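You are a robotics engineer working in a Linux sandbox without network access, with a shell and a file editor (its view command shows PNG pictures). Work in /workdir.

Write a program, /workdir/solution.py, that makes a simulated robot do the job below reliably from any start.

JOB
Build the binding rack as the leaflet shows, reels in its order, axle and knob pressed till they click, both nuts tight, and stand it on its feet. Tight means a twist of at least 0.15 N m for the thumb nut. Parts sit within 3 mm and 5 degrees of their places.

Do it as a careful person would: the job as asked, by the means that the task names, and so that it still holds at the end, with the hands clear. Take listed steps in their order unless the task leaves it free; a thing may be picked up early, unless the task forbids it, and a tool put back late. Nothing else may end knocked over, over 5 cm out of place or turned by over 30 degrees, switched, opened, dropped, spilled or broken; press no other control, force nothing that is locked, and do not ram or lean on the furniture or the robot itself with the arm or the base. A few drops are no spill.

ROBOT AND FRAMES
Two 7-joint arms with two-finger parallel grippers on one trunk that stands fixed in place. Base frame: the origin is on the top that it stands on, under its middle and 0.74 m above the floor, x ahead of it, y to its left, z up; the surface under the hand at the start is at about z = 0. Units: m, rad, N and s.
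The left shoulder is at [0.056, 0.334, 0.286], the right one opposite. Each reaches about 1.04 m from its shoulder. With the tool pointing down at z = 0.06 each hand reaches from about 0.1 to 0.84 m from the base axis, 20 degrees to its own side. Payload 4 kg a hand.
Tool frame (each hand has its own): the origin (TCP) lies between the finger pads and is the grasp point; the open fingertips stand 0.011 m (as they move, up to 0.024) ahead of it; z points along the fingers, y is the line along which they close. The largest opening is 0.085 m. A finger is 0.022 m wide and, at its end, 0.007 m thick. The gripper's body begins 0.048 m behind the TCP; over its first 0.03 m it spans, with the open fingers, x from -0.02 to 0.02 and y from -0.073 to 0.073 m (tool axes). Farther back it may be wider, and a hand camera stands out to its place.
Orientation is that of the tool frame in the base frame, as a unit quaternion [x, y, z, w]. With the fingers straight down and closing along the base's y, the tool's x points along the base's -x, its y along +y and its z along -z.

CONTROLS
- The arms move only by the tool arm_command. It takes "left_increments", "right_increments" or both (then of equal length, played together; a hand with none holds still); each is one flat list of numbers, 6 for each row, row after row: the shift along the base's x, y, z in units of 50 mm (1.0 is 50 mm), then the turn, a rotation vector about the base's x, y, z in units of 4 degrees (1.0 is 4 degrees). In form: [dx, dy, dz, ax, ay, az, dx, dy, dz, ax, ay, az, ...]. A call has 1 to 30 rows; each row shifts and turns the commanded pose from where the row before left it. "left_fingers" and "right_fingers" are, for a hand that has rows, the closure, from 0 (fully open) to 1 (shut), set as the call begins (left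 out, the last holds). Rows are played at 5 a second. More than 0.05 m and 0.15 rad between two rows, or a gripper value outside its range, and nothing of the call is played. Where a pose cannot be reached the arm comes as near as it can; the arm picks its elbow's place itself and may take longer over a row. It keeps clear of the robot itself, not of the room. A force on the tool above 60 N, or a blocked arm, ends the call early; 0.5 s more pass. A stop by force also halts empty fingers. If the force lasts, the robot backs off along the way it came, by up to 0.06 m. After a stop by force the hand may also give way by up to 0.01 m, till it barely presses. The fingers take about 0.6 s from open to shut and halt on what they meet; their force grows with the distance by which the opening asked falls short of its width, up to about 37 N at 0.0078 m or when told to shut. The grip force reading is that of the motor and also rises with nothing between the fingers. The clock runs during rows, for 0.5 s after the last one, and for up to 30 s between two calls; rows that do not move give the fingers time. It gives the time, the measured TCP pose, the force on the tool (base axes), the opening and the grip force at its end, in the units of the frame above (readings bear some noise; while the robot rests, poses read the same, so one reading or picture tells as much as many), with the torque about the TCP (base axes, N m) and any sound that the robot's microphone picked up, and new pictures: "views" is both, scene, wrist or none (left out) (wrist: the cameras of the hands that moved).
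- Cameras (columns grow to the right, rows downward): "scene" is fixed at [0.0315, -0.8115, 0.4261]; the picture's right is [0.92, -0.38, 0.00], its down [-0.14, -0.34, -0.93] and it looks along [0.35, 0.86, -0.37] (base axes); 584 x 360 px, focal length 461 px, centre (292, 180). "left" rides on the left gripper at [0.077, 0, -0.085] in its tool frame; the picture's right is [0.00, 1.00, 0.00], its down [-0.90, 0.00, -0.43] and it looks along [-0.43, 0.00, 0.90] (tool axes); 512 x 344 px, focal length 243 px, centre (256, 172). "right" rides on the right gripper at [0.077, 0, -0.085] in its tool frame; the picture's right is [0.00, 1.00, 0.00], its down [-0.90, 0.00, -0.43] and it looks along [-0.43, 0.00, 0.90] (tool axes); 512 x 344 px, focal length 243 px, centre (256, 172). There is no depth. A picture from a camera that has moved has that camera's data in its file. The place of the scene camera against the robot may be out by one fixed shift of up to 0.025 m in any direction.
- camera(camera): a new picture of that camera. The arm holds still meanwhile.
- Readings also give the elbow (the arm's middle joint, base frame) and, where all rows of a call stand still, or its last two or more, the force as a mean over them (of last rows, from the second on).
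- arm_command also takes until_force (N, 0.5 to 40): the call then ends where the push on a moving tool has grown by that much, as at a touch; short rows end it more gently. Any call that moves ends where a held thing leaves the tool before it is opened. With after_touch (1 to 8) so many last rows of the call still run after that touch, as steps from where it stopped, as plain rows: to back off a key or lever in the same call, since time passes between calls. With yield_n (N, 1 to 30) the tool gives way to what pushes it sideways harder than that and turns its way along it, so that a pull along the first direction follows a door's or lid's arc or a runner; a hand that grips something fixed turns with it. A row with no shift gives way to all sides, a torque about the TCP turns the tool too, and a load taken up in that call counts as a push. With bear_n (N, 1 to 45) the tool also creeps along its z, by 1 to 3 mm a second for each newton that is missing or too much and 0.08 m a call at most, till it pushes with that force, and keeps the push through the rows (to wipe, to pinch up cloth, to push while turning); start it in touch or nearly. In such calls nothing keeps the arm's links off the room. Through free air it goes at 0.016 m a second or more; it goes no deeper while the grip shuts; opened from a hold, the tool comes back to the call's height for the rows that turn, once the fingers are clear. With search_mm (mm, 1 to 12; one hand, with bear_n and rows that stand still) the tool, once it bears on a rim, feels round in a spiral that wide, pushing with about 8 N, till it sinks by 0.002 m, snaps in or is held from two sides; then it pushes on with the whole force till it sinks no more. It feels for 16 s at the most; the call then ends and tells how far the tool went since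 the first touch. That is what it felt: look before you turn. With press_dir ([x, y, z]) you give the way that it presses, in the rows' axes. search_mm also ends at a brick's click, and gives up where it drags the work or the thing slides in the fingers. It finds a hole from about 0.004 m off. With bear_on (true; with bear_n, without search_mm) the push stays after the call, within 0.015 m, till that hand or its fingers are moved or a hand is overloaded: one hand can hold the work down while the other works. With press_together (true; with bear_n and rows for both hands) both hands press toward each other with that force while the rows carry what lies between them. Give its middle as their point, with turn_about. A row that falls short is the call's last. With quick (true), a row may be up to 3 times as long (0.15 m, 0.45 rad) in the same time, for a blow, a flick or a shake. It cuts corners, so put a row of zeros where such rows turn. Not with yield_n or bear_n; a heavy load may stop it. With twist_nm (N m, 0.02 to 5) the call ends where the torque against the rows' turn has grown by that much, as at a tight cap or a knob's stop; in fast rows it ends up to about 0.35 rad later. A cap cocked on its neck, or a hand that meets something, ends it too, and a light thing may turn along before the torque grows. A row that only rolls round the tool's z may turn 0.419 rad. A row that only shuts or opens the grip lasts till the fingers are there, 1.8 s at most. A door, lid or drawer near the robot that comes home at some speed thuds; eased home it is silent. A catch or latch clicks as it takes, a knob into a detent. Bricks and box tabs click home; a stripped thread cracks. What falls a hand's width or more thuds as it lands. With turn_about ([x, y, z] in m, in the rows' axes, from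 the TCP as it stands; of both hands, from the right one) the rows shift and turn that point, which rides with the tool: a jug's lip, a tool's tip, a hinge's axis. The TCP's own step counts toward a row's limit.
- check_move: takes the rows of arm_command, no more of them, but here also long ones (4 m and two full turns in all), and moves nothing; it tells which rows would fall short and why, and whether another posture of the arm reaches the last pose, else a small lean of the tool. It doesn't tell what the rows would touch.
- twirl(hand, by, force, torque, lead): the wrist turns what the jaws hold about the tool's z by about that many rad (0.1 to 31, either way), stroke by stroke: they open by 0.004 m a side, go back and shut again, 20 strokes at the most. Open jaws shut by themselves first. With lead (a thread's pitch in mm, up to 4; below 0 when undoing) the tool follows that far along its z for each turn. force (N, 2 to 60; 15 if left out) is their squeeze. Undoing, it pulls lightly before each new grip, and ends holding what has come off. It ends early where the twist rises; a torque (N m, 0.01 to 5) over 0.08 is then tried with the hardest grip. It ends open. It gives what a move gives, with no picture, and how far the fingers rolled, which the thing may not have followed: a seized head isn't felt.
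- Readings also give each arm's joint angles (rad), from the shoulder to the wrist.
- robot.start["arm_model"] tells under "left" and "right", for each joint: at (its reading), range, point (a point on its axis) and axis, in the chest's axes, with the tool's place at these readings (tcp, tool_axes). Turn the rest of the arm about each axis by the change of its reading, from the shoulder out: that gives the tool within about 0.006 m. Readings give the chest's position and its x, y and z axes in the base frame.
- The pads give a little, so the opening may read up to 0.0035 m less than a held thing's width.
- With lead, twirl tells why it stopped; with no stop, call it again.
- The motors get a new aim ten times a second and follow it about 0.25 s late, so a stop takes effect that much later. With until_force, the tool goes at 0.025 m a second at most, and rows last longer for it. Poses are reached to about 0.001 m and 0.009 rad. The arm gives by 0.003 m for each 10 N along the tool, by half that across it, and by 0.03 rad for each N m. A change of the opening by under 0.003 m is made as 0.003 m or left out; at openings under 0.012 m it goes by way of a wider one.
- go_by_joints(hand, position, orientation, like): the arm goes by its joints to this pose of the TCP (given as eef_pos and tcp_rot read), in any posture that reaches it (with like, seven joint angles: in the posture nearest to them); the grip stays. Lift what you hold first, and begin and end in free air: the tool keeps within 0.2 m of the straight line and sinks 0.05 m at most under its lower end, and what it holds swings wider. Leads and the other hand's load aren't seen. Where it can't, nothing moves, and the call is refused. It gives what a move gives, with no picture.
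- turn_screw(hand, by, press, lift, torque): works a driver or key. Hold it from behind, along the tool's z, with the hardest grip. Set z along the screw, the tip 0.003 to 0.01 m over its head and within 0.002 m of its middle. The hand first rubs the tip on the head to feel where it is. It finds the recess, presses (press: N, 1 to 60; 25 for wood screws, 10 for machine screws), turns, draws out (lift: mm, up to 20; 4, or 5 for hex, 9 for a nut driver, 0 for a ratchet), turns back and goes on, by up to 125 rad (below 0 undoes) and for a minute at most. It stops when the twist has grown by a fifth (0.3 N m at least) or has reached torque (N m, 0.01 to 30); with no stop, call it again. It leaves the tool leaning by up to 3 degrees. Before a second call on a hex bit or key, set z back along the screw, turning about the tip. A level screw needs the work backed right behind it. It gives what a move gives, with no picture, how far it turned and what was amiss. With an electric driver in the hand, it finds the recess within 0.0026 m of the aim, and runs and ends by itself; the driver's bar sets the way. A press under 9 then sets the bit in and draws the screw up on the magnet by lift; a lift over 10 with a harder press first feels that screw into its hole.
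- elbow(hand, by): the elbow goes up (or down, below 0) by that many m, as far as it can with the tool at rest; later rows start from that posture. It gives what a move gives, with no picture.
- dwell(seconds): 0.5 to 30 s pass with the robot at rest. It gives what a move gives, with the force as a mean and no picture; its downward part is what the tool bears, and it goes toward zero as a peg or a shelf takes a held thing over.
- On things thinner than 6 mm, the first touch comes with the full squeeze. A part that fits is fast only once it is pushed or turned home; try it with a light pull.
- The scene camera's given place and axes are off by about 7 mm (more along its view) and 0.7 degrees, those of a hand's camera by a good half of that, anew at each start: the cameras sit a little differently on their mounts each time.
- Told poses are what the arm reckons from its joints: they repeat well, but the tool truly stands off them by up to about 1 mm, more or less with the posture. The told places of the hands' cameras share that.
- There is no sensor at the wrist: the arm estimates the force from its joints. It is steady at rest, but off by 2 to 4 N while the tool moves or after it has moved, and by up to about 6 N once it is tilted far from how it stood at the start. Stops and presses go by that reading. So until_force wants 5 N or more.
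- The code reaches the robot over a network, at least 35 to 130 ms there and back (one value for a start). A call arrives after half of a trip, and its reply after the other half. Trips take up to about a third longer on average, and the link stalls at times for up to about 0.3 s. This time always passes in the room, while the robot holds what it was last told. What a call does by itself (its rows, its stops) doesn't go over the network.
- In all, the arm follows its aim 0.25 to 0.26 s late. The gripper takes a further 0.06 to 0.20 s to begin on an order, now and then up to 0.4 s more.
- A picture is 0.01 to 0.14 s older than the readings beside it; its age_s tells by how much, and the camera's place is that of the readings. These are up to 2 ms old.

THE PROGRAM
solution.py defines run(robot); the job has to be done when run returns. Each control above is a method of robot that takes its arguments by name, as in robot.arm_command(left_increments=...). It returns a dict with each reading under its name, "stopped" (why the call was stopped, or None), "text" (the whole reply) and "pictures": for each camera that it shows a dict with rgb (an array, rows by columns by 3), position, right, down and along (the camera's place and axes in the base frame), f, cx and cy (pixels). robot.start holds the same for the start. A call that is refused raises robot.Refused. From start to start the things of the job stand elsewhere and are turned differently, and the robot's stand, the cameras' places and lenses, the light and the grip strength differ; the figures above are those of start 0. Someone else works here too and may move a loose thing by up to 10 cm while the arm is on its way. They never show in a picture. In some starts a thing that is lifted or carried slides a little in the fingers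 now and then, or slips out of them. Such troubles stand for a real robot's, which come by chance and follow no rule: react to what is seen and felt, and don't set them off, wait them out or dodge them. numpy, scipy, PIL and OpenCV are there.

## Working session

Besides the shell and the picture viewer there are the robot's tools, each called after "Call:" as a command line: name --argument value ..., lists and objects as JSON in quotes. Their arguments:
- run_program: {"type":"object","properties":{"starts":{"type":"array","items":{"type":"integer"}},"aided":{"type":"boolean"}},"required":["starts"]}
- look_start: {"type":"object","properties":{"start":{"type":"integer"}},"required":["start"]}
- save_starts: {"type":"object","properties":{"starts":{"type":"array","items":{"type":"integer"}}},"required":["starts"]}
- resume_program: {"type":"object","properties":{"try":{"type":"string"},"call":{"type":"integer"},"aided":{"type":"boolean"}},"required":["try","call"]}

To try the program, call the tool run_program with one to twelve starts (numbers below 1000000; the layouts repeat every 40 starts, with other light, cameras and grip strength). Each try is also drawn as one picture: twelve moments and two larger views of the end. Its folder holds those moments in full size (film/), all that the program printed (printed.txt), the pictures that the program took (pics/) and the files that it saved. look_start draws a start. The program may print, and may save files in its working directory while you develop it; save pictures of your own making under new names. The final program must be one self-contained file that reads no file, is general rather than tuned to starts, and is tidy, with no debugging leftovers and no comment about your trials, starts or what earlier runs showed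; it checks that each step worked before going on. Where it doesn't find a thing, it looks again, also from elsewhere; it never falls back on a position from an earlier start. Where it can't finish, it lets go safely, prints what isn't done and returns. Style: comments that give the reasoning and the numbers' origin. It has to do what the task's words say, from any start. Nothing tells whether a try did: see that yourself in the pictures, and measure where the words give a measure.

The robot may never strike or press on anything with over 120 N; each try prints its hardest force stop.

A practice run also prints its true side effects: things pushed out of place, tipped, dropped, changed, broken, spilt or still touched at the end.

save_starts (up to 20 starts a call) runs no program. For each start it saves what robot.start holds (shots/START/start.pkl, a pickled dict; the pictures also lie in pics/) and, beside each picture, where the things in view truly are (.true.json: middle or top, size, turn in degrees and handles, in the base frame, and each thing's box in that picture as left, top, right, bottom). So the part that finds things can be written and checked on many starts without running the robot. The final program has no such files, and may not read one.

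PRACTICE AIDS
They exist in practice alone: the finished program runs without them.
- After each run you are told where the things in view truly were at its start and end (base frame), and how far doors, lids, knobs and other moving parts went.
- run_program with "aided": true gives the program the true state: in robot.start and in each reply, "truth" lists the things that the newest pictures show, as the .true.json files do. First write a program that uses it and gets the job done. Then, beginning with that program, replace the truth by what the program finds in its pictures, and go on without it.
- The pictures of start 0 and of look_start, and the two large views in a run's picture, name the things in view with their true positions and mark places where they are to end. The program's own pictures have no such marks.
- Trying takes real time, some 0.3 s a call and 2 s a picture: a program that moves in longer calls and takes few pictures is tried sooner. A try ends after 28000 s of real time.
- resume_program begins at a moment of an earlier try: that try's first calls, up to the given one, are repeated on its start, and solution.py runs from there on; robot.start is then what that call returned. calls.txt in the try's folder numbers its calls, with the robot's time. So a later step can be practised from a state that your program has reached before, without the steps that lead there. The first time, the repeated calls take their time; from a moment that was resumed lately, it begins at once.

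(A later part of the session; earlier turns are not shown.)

```bash
cd /workdir && cat src/a_head.py src/b_arm.py src/c_things.py
```

```text
"""Build the binding rack that the leaflet shows, and stand it on its feet.

The rack is built lying on its fixed cheek, with the axle and both rods upright, so that
every part goes on from above. The hands' cameras find the parts; each part is measured
again before it is taken and, in the fingers, before it is put on. Spacers, reels and
sleeves are carried all the way down to their seats by a hand that leans clear of the
shaft. The controller does not know the room, so postures and paths are planned here.

Units are m, rad and N, in the robot's base frame, unless a name or comment says degrees.
"""
import functools
import itertools

import cv2
import numpy as np
from scipy.optimize import least_squares
from scipy.spatial.transform import Rotation

# ------------------------------------------------------------------ the kit, as measured
# A cheek is a T: a foot bar with a round-ended stem. Its own frame has the origin under
# the axle hole, x along the bar, y up the stem and z through the board.
BOARD = 0.014
BAR_HALF, BAR_TOP, FOOT = 0.072, -0.056, -0.092
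STEM_HALF, STEM_TOP = 0.022, 0.026
RODS = np.array([[-0.052, -0.074, 0.0], [0.052, -0.074, 0.0]])
ROD_R, AXLE_R = 0.003, 0.005
TIP_Z = 0.215                    # where the rods and the seated axle end
AXLE_LENGTH, AXLE_STUB, COLLAR_R, COLLAR_H = 0.213, 0.012, 0.009, 0.003
# Outer radius, height and bore radius of the turned parts.
TURNED = {'reel': (0.028, 0.030, 0.006), 'spacer': (0.0115, 0.010, 0.006),
          'sleeve': (0.009, 0.087, 0.0038), 'nut': (0.013, 0.013, 0.003),
          'knob': (0.013, 0.020, 0.0), 'axle': (AXLE_R, AXLE_LENGTH, 0.0),
          'rod': (ROD_R, TIP_Z, 0.0)}
# The holder is a board with a socket for the axle and four pegs for the sleeves, along x.
HOLDER_HALF, HOLDER_H, PEG_TOP = (0.1275, 0.030), 0.016, 0.040
SOCKET_X, PEG_XS = -0.100, (-0.047, 0.003, 0.053, 0.103)
# The leaflet is an A3 sheet on a stand; the bench stands in a corner of the room.
LEAFLET_W, LEAFLET_H, LEAFLET_SLOPE = 0.420, 0.297, np.radians(60)
BENCH_DEPTH, BENCH_WIDTH = 0.79, 1.17
# Where its view from above shows the four reels, from the fixed cheek to the knob.
LEAFLET_REELS = [(0.088 + 0.0193 * k, 0.044, 0) for k in range(4)]
# Hue (degrees) of each reel against the grey bench.
REEL_HUES = {'red': 0, 'yellow': 43, 'teal': 175, 'purple': 270}

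HANDS = ('left', 'right')
X, Y, Z = np.eye(3)


class Trouble(Exception):
    """A step did not work out; the message says what was seen or felt."""


# ------------------------------------------------------------------------------ geometry
def unit(v):
    v = np.asarray(v, float)
    return v / np.maximum(np.linalg.norm(v, axis=-1, keepdims=True), 1e-12)


def turn(axis, angle):
    """Rotation matrices about one axis, for one angle or an array of them."""
    angle = np.asarray(angle, float)[..., None, None]
    x, y, z = axis
    k = np.array([[0, -z, y], [z, 0, -x], [-y, x, 0]], float)
    return np.eye(3) + np.sin(angle) * k + (1 - np.cos(angle)) * (k @ k)


def from_rotvec(v):
    return Rotation.from_rotvec(v).as_matrix()


def to_rotvec(R):
    return Rotation.from_matrix(R).as_rotvec()


def swing(a, b):
    """The smallest rotation that takes direction a to direction b."""
    axis = np.cross(unit(a), unit(b))
    return from_rotvec(unit(axis) * np.arctan2(np.linalg.norm(axis), unit(a) @ unit(b)))


def wrap(angle):
    return (angle + np.pi) % (2 * np.pi) - np.pi


def heading(v):
    return float(np.arctan2(v[1], v[0]))


def level(angle):
    """The level unit vector with this heading."""
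    return np.array([np.cos(angle), np.sin(angle), 0.0])


def flat(v):
    return np.array([v[0], v[1], 0.0])


class Pose:
    """A place p and axes R (as columns). a @ b is pose b, given in a, seen from outside a."""

    def __init__(self, p=(0, 0, 0), R=None):
        self.p = np.array(p, float)
        self.R = np.eye(3) if R is None else np.array(R, float)

    def __matmul__(self, other):
        return Pose(self.at(other.p), self.R @ other.R)

    def inverse(self):
        return Pose(-self.R.T @ self.p, self.R.T)

    def at(self, local):
        return np.asarray(local, float) @ self.R.T + self.p

    def local(self, point):
        return (np.asarray(point, float) - self.p) @ self.R

    def moved(self, shift):
        return Pose(self.p + shift, self.R)

    def raised(self, dz):
        return self.moved(dz * Z)

    def toward(self, other, share):
        return Pose(self.p + share * (other.p - self.p),
                    from_rotvec(share * to_rotvec(other.R @ self.R.T)) @ self.R)

    def distance(self, other):
        """Shift and turn between two poses."""
        return np.linalg.norm(other.p - self.p), np.linalg.norm(to_rotvec(other.R @ self.R.T))

    @property
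    def yaw(self):
        return heading(self.R[:, 0])


def lying(point, yaw=0.0):
    return Pose(point, turn(Z, yaw))


def tool_axes(side, lean=0.0):
    """Fingers down, camera on the given heading, the hand leaning over to the camera's side."""
    return turn(Z, side) @ turn(Y, lean) @ np.diag([1.0, -1.0, -1.0])


def line(a, b, spacing):
    a, b = np.asarray(a, float), np.asarray(b, float)
    return np.linspace(a, b, max(2, int(np.ceil(np.linalg.norm(b - a) / spacing)) + 1))


def balls(points, radius):
    """Obstacles are sets of spheres: rows of x, y, z and radius."""
    points = np.asarray(points, float).reshape(-1, 3)
    return np.column_stack([points, np.broadcast_to(radius, len(points))])


def slab_balls(x0, x1, y0, y1, height):
    """Spheres that fill a board lying on z = 0; they bulge out of it by about 2 mm."""
    r = height / 2
    xs = line([x0 + r], [x1 - r], 1.6 * r)[:, 0]
    ys = line([y0 + r], [y1 - r], 1.6 * r)[:, 0]
    return balls([(x, y, r) for x in xs for y in ys], r + 0.002)


# ------------------------------------------------------------------- the robot's own body
FULL_OPENING = 0.085
FINGER_HALF = 0.011
CAMERA_AT = np.array([0.077, 0.0, -0.085])
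CAMERA_ALONG = unit([-0.43, 0.0, 0.90])


def finger_reach(opening):
    """How far the fingertips stand ahead of the TCP.

    Each finger swings on a 57 mm link; this gives the stated 11 mm open and 24 mm shut.
    """
    return -0.032 + np.sqrt(0.0568 ** 2 - (opening / 2 - 0.0054) ** 2)


def box(x0, x1, y0, y1, z0, z1, pose=None):
    """A box as its middle's pose and half sizes."""
    low, high = np.minimum([x0, y0, z0], [x1, y1, z1]), np.maximum([x0, y0, z0], [x1, y1, z1])
    return (pose or Pose()) @ Pose((low + high) / 2), (high - low) / 2


def box_corners(pose, half):
    return pose.at(np.array(list(itertools.product((-1, 1), repeat=3))) * half)


def hand_boxes(opening):
    """The hand in the tool frame, measured in the other hand's pictures; fingers first."""
    tip, gap = finger_reach(opening), opening / 2
    wide = 0.064 + 0.13 * opening
    fingers = [box(-FINGER_HALF, FINGER_HALF, s * gap, s * (gap + 0.014), tip - 0.038, tip)
               for s in (-1, 1)]
    knuckles = [box(-0.019, 0.019, s * (gap + 0.002), s * (gap + 0.033), tip - 0.062, tip - 0.038)
                for s in (-1, 1)]
    return fingers + knuckles + [
        box(-0.020, 0.020, -wide, wide, -0.098, tip - 0.062),     # palm and linkage
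        box(-0.038, 0.038, -0.038, 0.038, -0.170, -0.098),        # motor housing
        box(-0.053, -0.027, -0.018, 0.018, -0.116, -0.079),       # box opposite the camera
        box(0.035, 0.092, -0.022, 0.022, -0.122, -0.080),         # camera and its strut
        box(0.092, 0.100, -0.022, 0.022, -0.110, -0.090),
        box(0.030, 0.082, -0.047, 0.047, -0.165, -0.133)]         # wrist module


# The camera mast between the arms: its foot, the bracket on it and the pole leaning back.
MAST = np.vstack([
    balls([0.028 * level(a) + z * Z for a in np.arange(8) * np.pi / 4 for z in (0.02, 0.05)], 0.024),
    balls([(x, y, 0.088) for x in np.linspace(-0.075, 0.05, 8) for y in (-0.018, 0.018)], 0.019),
    balls(line([0, 0, 0.1], [-0.2, 0, 0.73], 0.025), 0.026),
    balls(line([-0.2, 0, 0.73], [-0.17, 0, 0.9], 0.05), 0.07)])


class Arm:
    """Kinematics of one arm. All methods take arrays of postures or poses."""

    # Spheres along the links, as (from joint, to joint, share of the way, radius).
    LINKS = np.array([(1, 3, s, 0.052) for s in np.linspace(0.3, 0.85, 6)] + [(1, 3, 1, 0.062)]
                     + [(3, 5, s, 0.048) for s in np.linspace(0.15, 0.85, 6)] + [(3, 5, 1, 0.054)]
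                     + [(5, 6, s, 0.043) for s in np.linspace(0.25, 0.85, 4)])
    # The controller swings the elbow by itself as a rolling joint passes about 2.5 rad.
    # Short of that, and of the other joints' ends, it moves the joints as little as it can.
    LOW = np.array([-2.75, -2.1, -2.5, 0.2, -2.5, -1.97, -2.5])
    HIGH = np.array([2.75, 2.1, 2.5, 2.47, 2.5, 1.97, 2.5])

    def __init__(self, start, hand):
        model = start['arm_model'][hand]
        chest = Pose(start['chest position'], np.array(start['chest axes']).T)
        self.points = chest.at(model['point'])
        self.axes = unit(np.array(model['axis']) @ chest.R.T)
        self.tool = Pose(chest.at(model['tcp']),
                         Rotation.from_matrix(chest.R @ np.array(model['tool_axes']).T).as_matrix())
        # Restate the model for the upright arm, where all readings are zero.
        self.points, self.axes, p, R = self.forward(-np.array(model['at']))
        self.tool = Pose(p, R)
        self.signs = np.sign([self.axes[i, 1 if i % 2 else 2] for i in range(7)])
        self.shoulder = np.append(self.points[0, :2], self.points[1, 2])
        self.upper, self.fore, self.hand = np.diff(np.append(self.points[[1, 3, 5], 2], p[2]))
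        self.column = np.vstack([balls(line(flat(self.shoulder), self.shoulder, 0.025), 0.051),
                                 balls(self.shoulder, 0.068)])

    def forward(self, q):
        """Joint places, joint axes and the tool's p and R."""
        q = np.asarray(q, float)
        R = np.broadcast_to(np.eye(3), q.shape[:-1] + (3, 3))
        shift = np.zeros(q.shape[:-1] + (3,))
        points, axes = [], []
        for i in range(7):
            points.append(R @ self.points[i] + shift)
            axes.append(R @ self.axes[i])
            R = R @ turn(self.axes[i], q[..., i])
            shift = points[-1] - R @ self.points[i]
        return np.stack(points, -2), np.stack(axes, -2), R @ self.tool.p + shift, R @ self.tool.R

    def follow(self, q, p, R, rounds=3):
        """The postures nearest to q with the tool at p, R, and whether they get there."""
        for step in range(rounds + 1):
            points, axes, p_now, R_now = self.forward(q)
            error = np.hstack([p - p_now, to_rotvec(R @ R_now.transpose(0, 2, 1))])
            if step == rounds:
                return q, np.abs(error).max(1) < 0.001
            J = np.concatenate([np.cross(axes, p_now[:, None] - points), axes], axis=2)
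            change = J @ np.linalg.solve(J.transpose(0, 2, 1) @ J + 1e-5 * np.eye(6), error[..., None])
            q = q + np.clip(change[..., 0], -0.4, 0.4)

    def inverse(self, p, R, swivel, wrist):
        """Postures with the elbow swung by swivel from its top, for a wrist bend of sign wrist.

        The closed form for a ball shoulder and wrist is off by the links' 12 mm side
        steps, which follow() then takes out.
        """
        def roll_bend_roll(M, sign):
            return np.stack([np.arctan2(sign * M[:, 1, 2], sign * M[:, 0, 2]),
                             sign * np.arccos(np.clip(M[:, 2, 2], -1, 1)),
                             np.arctan2(sign * M[:, 2, 1], -sign * M[:, 2, 0])], 1)

        reach = p - R[:, :, 2] * self.hand - self.shoulder
        along = unit(reach)
        span = np.clip(np.linalg.norm(reach, axis=1), 0.15, self.upper + self.fore - 1e-4)
        bend = np.arccos((span ** 2 - self.upper ** 2 - self.fore ** 2) / (2 * self.upper * self.fore))
        ahead = (self.upper ** 2 - self.fore ** 2 + span ** 2) / (2 * span)
        up = unit(Z - along * along[:, 2:])
        out = np.cos(swivel)[:, None] * up + np.sin(swivel)[:, None] * np.cross(up, along)
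        link = unit(along * ahead[:, None] + out * np.sqrt(self.upper ** 2 - ahead ** 2)[:, None])
        hinge = unit(np.cross(link, along)) * self.signs[3]
        upper = np.stack([np.cross(hinge, link), hinge, link], 2)
        a, b = roll_bend_roll(upper, 1), roll_bend_roll(upper, -1)
        shoulder = np.where(((a ** 2).sum(1) <= (b ** 2).sum(1))[:, None], a, b)
        fore = upper @ turn(Y, bend * self.signs[3])
        rest = roll_bend_roll(fore.transpose(0, 2, 1) @ R @ self.tool.R.T, wrist)
        q = np.column_stack([shoulder, bend * self.signs[3], rest]) * self.signs
        return self.follow(q, p, R, rounds=4)

    def within(self, q):
        return ((q > self.LOW) & (q < self.HIGH)).all(-1)

    @staticmethod
    def strain(q):
        """A cost for nearness to the joints' ends, a straight elbow and a straight wrist."""
        q = np.abs(q)
        return ((np.maximum(q[..., [0, 2, 4, 6]] - 1.9, 0) ** 2).sum(-1) * 2
                + np.maximum(q[..., 3] - 2.3, 0) * 3 + np.maximum(0.6 - q[..., 3], 0) * 3
                + np.maximum(q[..., 5] - 1.8, 0) * 3 + np.maximum(0.45 - q[..., 5], 0) * 4)

    def link_balls(self, joints):
        """Middles of the LINKS spheres, from the joint places."""
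        a, b = (joints[..., self.LINKS[:, k].astype(int), :] for k in (0, 1))
        return a + (b - a) * self.LINKS[:, 2:3]

    def body(self, q, opening):
        """The whole arm as an obstacle for the other one."""
        joints, _, p, R = self.forward(q)
        wide = 0.03 + opening / 4
        hand = [((0, 0, -0.12), 0.055), ((0.07, 0, -0.10), 0.04), ((0.05, 0.025, -0.15), 0.04),
                ((0.05, -0.025, -0.15), 0.04), ((0, wide, -0.06), 0.04), ((0, -wide, -0.06), 0.04),
                ((0, opening / 2, 0), 0.03), ((0, -opening / 2, 0), 0.03)]
        return np.vstack([self.column, balls(self.link_balls(joints), self.LINKS[:, 3]),
                          balls(Pose(p, R).at([c for c, _ in hand]), [r for _, r in hand])])


class Room:
    """What one arm has to keep clear of, and with what in its hand.

    Clearances are what is left beyond a margin: 3 mm for the hand, whose place is known
    to about 1 mm, 15 mm for the links, and 12 mm more toward the robot itself, where the
    controller would step in.
    """
    FAR = 0.06

    def __init__(self, arm, things, robot_parts, corner, floor, opening, load, mates):
        """load is a list of boxes in the tool frame; it may touch the spheres in mates."""
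        self.arm, self.corner, self.floor = arm, corner, floor
        self.boxes = [(pose, half, k < 2, 0) for k, (pose, half) in enumerate(hand_boxes(opening))]
        self.boxes += [(pose, half, True, len(mates)) for pose, half in load]
        margin = np.array([0, 0, 0, 0.012])
        self.cloud = np.vstack([mates, things, robot_parts + margin])
        self.hand_cloud = np.vstack([self.cloud, arm.column + margin]).astype(np.float32)
< truncated lines 338-349 >
... = np.minimum(clear, np.minimum(
                above, (self.corner - middle[:, :2] - spread[:, :2]).min(1) - 0.015))
            middle = middle.astype(np.float32)
            apart = (middle ** 2).sum(1)[:, None] + (centres ** 2).sum(1) - 2 * middle @ centres.T
            i, j = np.nonzero(apart < (np.linalg.norm(half) + radii + self.FAR / 2) ** 2)
            beyond = np.abs(np.einsum('nij,ni->nj', axes[i], centres[j] - middle[i])) - half
            gap = np.linalg.norm(np.maximum(beyond, 0), axis=1) + np.minimum(beyond.max(1), 0)
            np.minimum.at(clear, i, gap - radii[j] - 0.003)
        return clear

    def link_clearance(self, joints):
        middles = self.arm.link_balls(joints)
        radii = self.arm.LINKS[:, 3] + 0.015
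        walls = np.minimum((self.corner - middles[..., :2]).min(-1), middles[..., 2] - self.floor)
        # The upper arm's root cannot shun a wall that stands close by the shoulder.
        root = np.where(np.arange(len(radii)) < 3, 0.015, 0)
        clear = (walls - radii + root).min(-1)
        cloud = self.cloud[self.cloud[:, 2] + self.cloud[:, 3] > middles[..., 2].min() - 0.12]
        centres = cloud[:, :3].astype(np.float32)
        for k, radius in enumerate(radii):
            middle = middles[:, k].astype(np.float32)
            apart = (middle ** 2).sum(1)[:, None] + (centres ** 2).sum(1) - 2 * middle @ centres.T
            clear = np.minimum(clear, (np.sqrt(np.maximum(apart, 0)) - cloud[:, 3]).min(1) - radius)
        return np.minimum(clear, self.FAR)

    def clearance(self, q):
        joints, _, p, R = self.arm.forward(q)
        return np.minimum(self.hand_clearance(p, R), self.link_clearance(joints))

    def postures(self, options, q_now):
        """Rank ways to run through a few tool poses in straight lines.

        options is a list of (cost, poses), all with equally many poses. Gives a list of
        (cost, option's index, posture at the first pose), the best first.
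        """
        p, R = sample_lines([poses for _, poses in options])
        count, steps = p.shape[:2]
        clear = self.hand_clearance(p.reshape(-1, 3), R.reshape(-1, 3, 3)).reshape(count, steps).min(1)
        tries = np.array(list(itertools.product(
            np.flatnonzero(clear > 0), np.radians([0, -12, 12, -25, 25, -45, 45]), (1, -1))))
        if not len(tries):
            return []
        index, swivel = tries[:, 0].astype(int), tries[:, 1]
        q, good = self.arm.inverse(p[index, 0], R[index, 0], swivel, tries[:, 2])
        first, strain, links = q.copy(), np.zeros(len(q)), np.full(len(q), self.FAR)
        alive = np.flatnonzero(good & self.arm.within(q))
        for step in range(steps):
            if not len(alive):
                return []
            new, good = self.arm.follow(q[alive], p[index[alive], step], R[index[alive], step], 2)
            good &= self.arm.within(new) & (np.abs(new - q[alive]).max(1) < 0.45)
            q[alive] = new
            strain[alive] = np.maximum(strain[alive], self.arm.strain(new))
            if step % 2 == 0 or step == steps - 1:
                links[alive] = np.minimum(links[alive], self.link_clearance(self.arm.forward(new)[0]))
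            alive = alive[good & (links[alive] > 0)]
        cost = (np.array([c for c, _ in options])[index] + strain + 0.4 * np.abs(swivel)
                + 80 * np.maximum(0.015 - clear[index], 0) + 30 * np.maximum(0.035 - links, 0)
                + 0.15 * np.abs(first - q_now).max(1) + 0.03 * np.abs(first - q_now).sum(1))
        return [(cost[k], index[k], first[k]) for k in alive[np.argsort(cost[alive])]]

    def path(self, q0, q1):
        """Postures that lead from q0 to q1 in straight joint moves, or None.

        The way keeps 15 mm beyond the margins, less only as near an end as is needed there.
        """
        ends = np.array([q0, q1])
        end_clear, end_p = self.clearance(ends), self.arm.forward(ends)[2]

        def free(a, b):
            q = np.linspace(a, b, 3 + int(np.abs(b - a).max() / 0.04))
            _, _, p, R = self.arm.forward(q)
            if (R[:, 2, 2] > -0.25).any():
                return False
            ramp = end_clear - 0.002 + 0.1 * np.linalg.norm(p[:, None] - end_p, axis=2)
            need = np.minimum(ramp.min(1), 0.015)
            return all((self.clearance(q[part]) >= need[part]).all()
                       for part in (slice(2, None, 5), slice(None)) if len(q[part]))

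        if free(q0, q1):
            return [q1]
        # Detours run through postures above the two ends and above places between them.
        rng = np.random.default_rng(0)
        share = np.r_[np.repeat([0.0, 1.0], 24), rng.uniform(0.1, 0.9, 72)][:, None]
        q = q0 + share * (q1 - q0)
        _, _, p, R = self.arm.forward(q)
        shift = rng.normal(0, 0.06, p.shape) * rng.uniform(0, 1.5, (len(p), 1))
        shift[:, 2] = rng.uniform(0.04, np.maximum(0.5 - p[:, 2], 0.1))
        upright = np.cross(R[:, :, 2], -Z) * rng.uniform(0, 1, (len(p), 1)) ** 2
        for part in np.linspace(0.2, 1, 5):
            q, good = self.arm.follow(q, p + part * shift, from_rotvec(part * upright) @ R)
        q = q[good & (np.abs(q) < self.arm.HIGH + 0.05).all(1)]
        q = q[self.clearance(q) > min(0.015, end_clear.max())] if len(q) else q
        nodes = np.vstack([ends, q])
        length = np.linalg.norm(nodes[:, None] - nodes, axis=2) + 0.4
        length[0, 1] = length[1, 0] = np.inf
        checked = set()
        for _ in range(400):
            route = shortest_route(length)
            if route is None:
                break
            for a, b in zip(route, route[1:]):
                if (a, b) not in checked and not free(nodes[a], nodes[b]):
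                    length[a, b] = length[b, a] = np.inf
                    break
                checked.add((a, b))
            else:
                return list(nodes[route[1:]])
        return None


def shortest_route(length):
    """The shortest chain of nodes from 0 to 1 in a matrix of lengths, or None."""
    best, before = length[0].copy(), np.zeros(len(length), int)
    for _ in range(4):
        through = best[:, None] + length
        better = through.min(0) < best
        before[better], best[better] = through.argmin(0)[better], through.min(0)[better]
    if not np.isfinite(best[1]):
        return None
    route = [1]
    while route[0] != 0:
        route.insert(0, before[route[0]])
    return route


def sample_lines(chains):
    """p and R at most 15 mm and 0.12 rad apart along each chain of poses."""
    p = np.array([[pose.p for pose in chain] for chain in chains])
    R = np.array([[pose.R for pose in chain] for chain in chains])
    all_p, all_R = [p[:, 0]], [R[:, 0]]
    for k in range(p.shape[1] - 1):
        shift, spin = p[:, k + 1] - p[:, k], to_rotvec(R[:, k + 1] @ R[:, k].transpose(0, 2, 1))
        steps = max(np.linalg.norm(shift, axis=1).max() / 0.015, np.linalg.norm(spin, axis=1).max() / 0.12)
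        for share in np.linspace(0, 1, int(steps) + 2)[1:]:
            all_p.append(p[:, k] + share * shift)
            all_R.append(from_rotvec(share * spin) @ R[:, k])
    return np.stack(all_p, 1), np.stack(all_R, 1)


# ------------------------------------------------------------------ the things on the bench
def circle(radius, count, middle=(0, 0, 0)):
    """Points of a level circle, and their outward normals."""
    normals = np.array([level(a) for a in (np.arange(count) + 0.5) * 2 * np.pi / count])
    return middle + radius * normals, normals


def border(corners, spacing):
    """Points along a level, anticlockwise polygon, clear of its corners, and their normals."""
    points, normals = [], []
    for a, b in zip(corners, np.roll(corners, -1, axis=0)):
        count = max(1, int(np.linalg.norm(b - a) / spacing))
        points += [a + (b - a) * share for share in (np.arange(count) + 1) / (count + 1)]
        normals += [np.cross(unit(b - a), Z)] * count
    return np.array(points), np.array(normals)


CHEEK_SHAPE = np.array(
    [(-STEM_HALF, BAR_TOP, 0), (-BAR_HALF, BAR_TOP, 0), (-BAR_HALF, FOOT, 0), (BAR_HALF, FOOT, 0),
     (BAR_HALF, BAR_TOP, 0), (STEM_HALF, BAR_TOP, 0)]
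    + [(STEM_HALF * np.cos(a), STEM_TOP * np.sin(a), 0) for a in np.linspace(0, np.pi, 13)])
HOLDER_SHAPE = np.array([(-1, -1, 0), (1, -1, 0), (1, 1, 0), (-1, 1, 0)]) * [*HOLDER_HALF, 0]
# The sheet's own frame (x to the right, y up the page) on its stand, which faces along -x.
SHEET = Pose((0, 0, 0.007), np.column_stack([-Y, turn(Y, -LEAFLET_SLOPE) @ X, turn(Y, -LEAFLET_SLOPE) @ Z]))
SHEET_SHAPE = np.array([(-0.5, 0, 0), (0.5, 0, 0), (0.5, 1, 0), (-0.5, 1, 0)]) * [LEAFLET_W, LEAFLET_H, 0]
BOARDS = {'frame': (CHEEK_SHAPE, BOARD), 'cheek': (CHEEK_SHAPE, BOARD), 'holder': (HOLDER_SHAPE, HOLDER_H)}
HOLDER_SEATS = [('axle', Pose((SOCKET_X, 0, HOLDER_H - AXLE_STUB)))] + [
    ('sleeve', Pose((x, 0, HOLDER_H))) for x in PEG_XS]
SMALL_PARTS = {'spacer': 5, 'nut': 2, 'knob': 1}


@functools.cache
def own_balls(kind):
    """Spheres that fill a thing, in its own frame."""
    if kind == 'leaflet':
        # The sheet rises from its foot along x; its stand fills the room behind it.
        sheet = [SHEET.at((x, y, -0.010)) for y in np.linspace(0.008, LEAFLET_H - 0.008, 14)
                 for x in np.linspace(-1, 1, 19) * (LEAFLET_W / 2 - 0.01)]
        stand = [(x, y, z) for y in (-0.195, 0.195) for z in np.arange(0.015, 0.24, 0.028)
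                 for x in np.arange(0.04 + z / np.tan(LEAFLET_SLOPE), 0.21, 0.028)]
        return balls(sheet + stand, 0.018)
    if kind == 'holder':
        (x, y), pegs = HOLDER_HALF, [(x, 0, z) for x in PEG_XS for z in np.arange(0.02, PEG_TOP, 0.006)]
        return np.vstack([slab_balls(-x, x, -y, y, HOLDER_H), balls(pegs, 0.004)])
    if kind in BOARDS:
        rods = [balls(line(rod + BOARD * Z, rod + (TIP_Z - 0.002) * Z, 0.006), ROD_R + 0.0005)
                for rod in RODS if kind == 'frame']
        return np.vstack([slab_balls(-BAR_HALF, BAR_HALF, FOOT, BAR_TOP, BOARD),
                          slab_balls(-STEM_HALF, STEM_HALF, BAR_TOP - 0.01, STEM_TOP, BOARD)] + rods)
    radius, height, _ = TURNED[kind]
    if height > 3 * radius:
        return balls(line(0.6 * radius * Z, (height - 0.6 * radius) * Z, radius), 1.08 * radius)
    r = min(height / 2, 0.008)
    return np.vstack([balls(circle(radius - r, int(4 * radius / r), z * Z)[0], r + 0.001)
                      for z in np.unique([r, height / 2, height - r])]
                     + [balls(height / 2 * Z, min(radius, height / 2))])


class Thing:
    """A part, the holder or the leaflet. Its origin is on its underside, with z up.

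    A thing that sits on another one rides with it: its seat is then its pose on that carrier.
    """

    def __init__(self, kind, pose, colour=None):
        self.kind, self.colour = kind, colour
        self.name = f'{colour} {kind}' if colour else kind
        self.carrier, self.seat, self.riders = None, pose, []
        self.lost = False            # it is not where the pose says
        self.gripped = None          # the fingers' opening when they took it

    @property
    def pose(self):
        return self.carrier.pose @ self.seat if self.carrier else self.seat

    @pose.setter
    def pose(self, pose):
        self.seat = self.carrier.pose.inverse() @ pose if self.carrier else pose

    def put_on(self, carrier, seat):
        """Make it a rider of a carrier, or (None) a loose thing again."""
        if self.carrier:
            self.carrier.riders.remove(self)
        if carrier:
            carrier.riders.append(self)
        self.carrier, self.seat = carrier, seat

    @property
    def height(self):
        return {**BOARDS, **TURNED, 'leaflet': (0, 0)}[self.kind][1]

    @property
    def middle(self):
        return self.pose.at((0, (FOOT + STEM_TOP) / 2 * (self.kind in ('frame', 'cheek')), self.height / 2))

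    def balls(self):
        own = own_balls(self.kind)
        return balls(self.pose.at(own[:, :3]), own[:, 3])

    def boxes(self, pose):
        """Boxes round it and its riders, for it standing at this pose."""
        if self.kind in BOARDS:
            top = TIP_Z if self.kind == 'frame' else BOARD
            own = [box(-BAR_HALF, BAR_HALF, FOOT, BAR_TOP, 0, BOARD, pose),
                   box(-STEM_HALF, STEM_HALF, BAR_TOP, STEM_TOP, 0, BOARD, pose)]
            own += [box(x - ROD_R, x + ROD_R, y - ROD_R, y + ROD_R, 0, top, pose) for x, y, _ in RODS]
        else:
            # Two crossed boxes hug a round part better than one.
            r = TURNED[self.kind][0]
            own = [box(-r, r, -0.7 * r, 0.7 * r, 0, self.height, pose),
                   box(-0.7 * r, 0.7 * r, -r, r, 0, self.height, pose)]
        return own + [b for rider in self.riders for b in rider.boxes(pose @ rider.seat)]

    def outline(self, eye):
        """The edges that show from eye: points, tangents and directions out of the thing."""
        pose = self.pose
        eye = pose.local(eye)
        if self.kind == 'leaflet':
            points, out = border(SHEET_SHAPE, 0.01)
            points, tangents, out = SHEET.at(points), np.cross(Z, out) @ SHEET.R.T, out @ SHEET.R.T
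        elif self.kind in BOARDS:
            # A board's sides lie in shade or in light, so only its top face has sure edges.
            points, out = border(BOARDS[self.kind][0], 0.005)
            if self.kind == 'cheek':
                for middle, radius in [(0 * Z, 0.006)] + [(rod, 0.0038) for rod in RODS]:
                    rim, normals = circle(radius, 8, middle)
                    points, out = np.vstack([points, rim]), np.vstack([out, -normals])
            points = points + self.height * Z * (eye[2] > 0)
            tangents = np.cross(Z, out)
        else:
            radius, height, _ = TURNED[self.kind]
            rim, normals = circle(radius, 12 + int(radius / 0.001))
            faces_eye = ((eye - rim) * normals).sum(1) > 0
            # The silhouette runs along a rim where just one of the two faces there shows.
            low, high = faces_eye != (eye[2] < 0), faces_eye != (eye[2] > height)
            points = [rim[low], rim[high] + height * Z]
            tangents = [np.cross(Z, normals[low]), np.cross(Z, normals[high])]
            out = [normals[low] - Z, normals[high] + Z]
            if np.hypot(*eye[:2]) > 1.5 * radius:
                zs = line([0], [height], 0.005)[1:-1]
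                for sign in (-1, 1):
                    normal = level(heading(eye) + sign * np.arccos(radius / np.hypot(*eye[:2])))
                    points.append(radius * normal + zs * Z)
                    tangents.append(np.tile(Z, (len(zs), 1)))
                    out.append(np.tile(normal, (len(zs), 1)))
            points, tangents, out = np.vstack(points), np.vstack(tangents), np.vstack(out)
        return pose.at(points), tangents @ pose.R.T, out @ pose.R.T


def spheres_of(things):
    return np.vstack([thing.balls() for thing in things] + [np.zeros((0, 4))])
```

```bash
cd /workdir && cat src/e_motion.py src/h_look.py
```

```text
# ------------------------------------------------------------------------ moving the hands
class Slipped(Trouble):
    """The held thing has left the fingers."""


class Way:
    """A planned run of one hand through some poses, with its posture at the first."""

    def __init__(self, cost, hand, poses, q, tag):
        self.cost, self.hand, self.poses, self.q, self.tag = cost, hand, poses, q, tag


class Hands:
    """The robot's controls, with planning against what is known of the bench."""

    def __init__(self, robot):
        self.robot, self.reading = robot, robot.start
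        self.arms = {hand: Arm(robot.start, hand) for hand in HANDS}
        self.mounts = {hand: np.zeros(6) for hand in HANDS}
        self.held = dict.fromkeys(HANDS)         # the thing in each hand
        self.hold = dict.fromkeys(HANDS)         # and its pose in the tool frame
        self.things = []
        self.heard = []
        # Until they are seen, the walls count as just clear of the arms, and all up to the
        # top of the axle as solid.
        reach = np.vstack([self.body(hand) for hand in HANDS])
        self.corner = (reach[:, :2] + reach[:, 3:]).max(0).clip(min=(0.64, 0.39))
        self.floor = 0.23

    # ---- state
    def pose(self, hand):
        return Pose(self.reading[hand + '_eef_pos'],
                    Rotation.from_quat(self.reading[hand + '_tcp_rot']).as_matrix())

    def joints(self, hand):
        return np.array(self.reading[hand + '_joint angles'])

    def opening(self, hand):
        return self.reading[hand + '_gripper_width']

    def force(self, hand):
        return np.array(self.reading[hand + '_ft_force'])

    def body(self, hand):
        return self.arms[hand].body(self.joints(hand), self.opening(hand))

    def call(self, control, **arguments):
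        self.reading = getattr(self.robot, control)(**arguments)
        self.heard += [text[6:].strip() for text in self.reading['text'].splitlines()
                       if text.startswith('heard:')]
        for hand, thing in self.held.items():
            if thing is not None:
                thing.pose = self.pose(hand) @ self.hold[hand]
        return self.reading['stopped']

    def view(self, hand, picture):
        return View(picture, self.mounts[hand], self.pose(hand), self.opening(hand),
                    np.vstack([MAST, self.arms[hand].column, self.body(other(hand))]))

    def look(self, hand):
        """A picture from this hand, once it has come to rest."""
        self.rest(hand)
        return self.view(hand, self.robot.camera(camera=hand)['pictures'][hand])

    # ---- straight moves
    def rows(self, hand, rows, **options):
        """Play rows of (shift, rotation vector); gives the reason if the call was stopped."""
        rows = np.reshape(rows, (-1, 6)) / np.repeat([0.05, np.radians(4)], 3)
        for first in range(0, len(rows), 30):
            options[hand + '_increments'] = rows[first:first + 30].ravel().tolist()
            stopped = self.call('arm_command', **options)
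            if stopped:
                return stopped
        return None

    def rest(self, hand, rows=1, **options):
        return self.rows(hand, np.zeros((rows, 6)), **options)

    def move(self, hand, goal, step=0.02, touch=None):
        """Go straight to a pose. With touch (N), stop at such a push and tell if there was one."""
        now = self.pose(hand)
        change = np.append(goal.p - now.p, to_rotvec(goal.R @ now.R.T))
        shift, spin = now.distance(goal)
        count = int(max(shift / step, spin / 0.08)) + 1
        # Shorter first and last rows keep the lagging arm on the line and let it settle.
        shares = np.r_[0.5, np.ones(count - 1), 0.35, 0.15] / count
        stopped = self.rows(hand, np.outer(shares, change), **({'until_force': touch} if touch else {}))
        self.check_hold(hand)
        if stopped and not (touch and 'as much as was asked' in stopped):
            raise Trouble(f'the {hand} hand was {stopped}')
        if not stopped and not touch and self.pose(hand).distance(goal)[0] > 0.006:
            raise Trouble(f'the {hand} hand fell short of its goal')
        return bool(stopped)

    def settle(self, hand, goal):
        """Go to a pose, and take out what is left of the error."""
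        for _ in range(3):
            self.move(hand, goal)
            shift, spin = self.pose(hand).distance(goal)
            if shift < 0.0005 and spin < 0.008:
                break

    def set_opening(self, hand, opening):
        if abs(self.opening(hand) - opening) > 0.002 or opening == 0:
            self.rest(hand, **{hand + '_fingers': float(np.clip(1 - opening / FULL_OPENING, 0, 1))})

    def check_hold(self, hand):
        thing = self.held[hand]
        if thing is not None and self.opening(hand) < min(thing.gripped - 0.003, 0.7 * thing.gripped):
            self.held[hand] = None
            thing.lost = True
            raise Slipped(f'the {thing.name} slipped out of the {hand} hand')

    # ---- planning
    def room(self, hand, opening=None, load=None, mate=None, others=None):
        """The obstacles for one arm.

        load is (thing, its pose in the tool frame), and mate the thing that it goes onto or
        comes off. others are spheres for the other arm, if that is not where it will be.
        """
        if load is None and self.held[hand] is not None:
            load = self.held[hand], self.hold[hand]
        carried = [load[0], *load[0].riders] if load else []
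        mates = [t for t in ([mate, *mate.riders] if mate else []) if t not in carried]
        return Room(self.arms[hand], spheres_of(t for t in self.things if t not in carried + mates),
                    np.vstack([MAST, self.body(other(hand)) if others is None else others]),
                    self.corner, self.floor, self.opening(hand) if opening is None else opening,
                    load[0].boxes(load[1]) if load else [], spheres_of(mates))

    def ways(self, hand, options, **room):
        """Plan options of (cost, poses, tag); gives each option's best Way, the best first."""
        ways = {}
        if options:
            for cost, k, q in self.room(hand, **room).postures([o[:2] for o in options], self.joints(hand)):
                ways.setdefault(k, Way(cost, hand, options[k][1], q, options[k][2]))
        return list(ways.values())

    def travel(self, hand, q):
        """Go by the joints to a posture; False, with nothing moved, if no way is found."""
        arm = self.arms[hand]
        path = self.room(hand).path(self.joints(hand), q)
        if path is None:
            return False
        for node in path:
            for stage in self.stages(arm, self.joints(hand), node):
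                _, _, p, R = arm.forward(stage)
                try:
                    stopped = self.call('go_by_joints', hand=hand, position=p.tolist(), like=stage.tolist(),
                                        orientation=Rotation.from_matrix(R).as_quat().tolist())
                except self.robot.Refused as refusal:
                    raise Trouble(f'the {hand} arm refused a move: {refusal}') from refusal
                self.check_hold(hand)
                if stopped:
                    raise Trouble(f'the {hand} arm was {stopped}')
        return True

    @classmethod
    def stages(cls, arm, q0, q1):
        """Split a joint move until it keeps well within what go_by_joints allows (0.2 m off
        the straight line, 0.05 m under its lower end), so that it has no cause for a detour."""
        p = arm.forward(np.linspace(q0, q1, 11))[2]
        off = np.linalg.norm(p - np.linspace(p[0], p[-1], 11), axis=1).max()
        if off < 0.1 and p[:, 2].min() > min(p[0, 2], p[-1, 2]) - 0.025:
            return [q1]
        return cls.stages(arm, q0, (q0 + q1) / 2) + cls.stages(arm, (q0 + q1) / 2, q1)

    def reach(self, ways):
        """Go to the first pose of the best of these ways that a path leads to, if any."""
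        return next((way for way in ways[:6] if self.travel(way.hand, way.q)), None)

    def view_options(self, target, distance, sides, leans=(0.0,)):
        """Poses that put a point in the middle of the picture; the first side is preferred."""
        options = []
        for side, lean in itertools.product(sides, leans):
            R = tool_axes(side, lean)
            pose = Pose(target - R @ (CAMERA_AT + distance * CAMERA_ALONG), R)
            options.append((abs(wrap(side - sides[0])) + 2 * abs(lean - leans[0]), [pose], None))
        return options


def other(hand):
    return HANDS[1 - HANDS.index(hand)]


# ------------------------------------------------------------------- keeping track of things
# A tour of the bench: hand, the point looked at, and the camera's heading in degrees. The
# headings differ widely, which is what tells a camera's mount error from a thing's place.
# The right arm goes first, since the left one may stand close by a wall not yet seen.
TOUR = [('right', (0.42, 0.10), -90), ('right', (0.18, -0.15), 0), ('right', (0.30, -0.45), 90),
        ('right', (0.48, -0.25), -135), ('left', (0.33, 0.0), 90), ('left', (0.13, 0.22), 0),
        ('left', (0.48, 0.36), -90), ('left', (0.20, 0.50), -45)]
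# In the fingers a thing can slide along the pads and turn between them, but little else.
IN_HAND = np.array([0.003, 0.0005, 0.003, 0.005, 0.05, 0.005])


class Lookout(Hands):
    """Finds the things of the job, and finds them again."""

    def __init__(self, robot):
        super().__init__(robot)
        self.order, self.homes = None, {}
        self.fixtures = np.vstack([MAST] + [arm.column for arm in self.arms.values()])

    def all(self, kind):
        return [thing for thing in self.things if thing.kind == kind]

    def look_at(self, hand, point, side, distance=0.52):
        """A view of a point on the bench from about this heading, or None if out of reach."""
        point = np.append(np.minimum(point[:2], self.corner - 0.12), 0)
        sides = side + np.radians([0, 20, -20, 40, -40, 70, -70])
        options = [(cost + 8 * more, poses, tag) for more in (0, 0.06)
                   for cost, poses, tag in self.view_options(point, distance + more, sides, (0.0, 0.25))]
        return self.look(hand) if self.reach(self.ways(hand, options)) else None

    def survey(self):
        """Find the walls and all things, read the leaflet, and calibrate the cameras."""
        views = [self.view(hand, self.robot.start['pictures'][hand]) for hand in HANDS]
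        for shift in ((0, 0), (-0.06, 0.06), (0.06, -0.06)):
            for hand, point, side in TOUR:
                self.corner = np.array([old if new is None else new
                                        for old, new in zip(self.corner, find_corner(views))])
                view = self.look_at(hand, np.add(point, shift), np.radians(side) + 8 * shift[0])
                views += [view] if view else []
            self.things = identify(views, self.corner, self.fixtures) or []
            self.order = self.things and read_leaflet(views, self.all('leaflet')[0])
            if self.order:
                break
            # Something may have been moved meanwhile, so the next tour counts alone.
            views = views[-1:]
        else:
            raise Trouble('not all parts were found, or the leaflet could not be read')
        self.floor = 0.0
        for hand, sign in zip(HANDS, (1, -1)):
            options = [(abs(y - 0.36) * 5 + abs(x - 0.27) * 5, [Pose((x, sign * y, 0.42), tool_axes(0))], None)
                       for x in (0.27, 0.33) for y in (0.24, 0.28, 0.32, 0.36)]
            self.homes[hand] = self.ways(hand, options, others=np.zeros((0, 4)))[0]

    def at_home(self, hand):
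        """The arm's spheres when it is out of the other one's way."""
        return self.arms[hand].body(self.homes[hand].q, self.opening(hand))

    def go_home(self, hand):
        if np.abs(self.joints(hand) - self.homes[hand].q).max() > 0.3 and not self.reach([self.homes[hand]]):
            raise Trouble(f'the {hand} arm found no way back')

    def measure(self, view, thing):
        """Correct the pose of a thing that stands on the bench; False if it is not there."""
        pose = thing.pose
        count, share = fit([view], [thing], self.things, reaches=(6, 4, 3, 2))[0]
        if count >= 10 and share > 0.6:
            return True
        thing.pose = pose
        return False

    def measure_hold(self, view, hand):
        """Correct the pose of the held thing in the fingers; False if it does not show."""
        thing, tool = self.held[hand], self.pose(hand)
        count, share = fit([view], [thing], [], IN_HAND, tool.R, reaches=(8, 5, 3, 2))[0]
        if count >= 8 and share > 0.6:
            self.hold[hand] = tool.inverse() @ thing.pose
            return True
        thing.pose = tool @ self.hold[hand]
        return False
```

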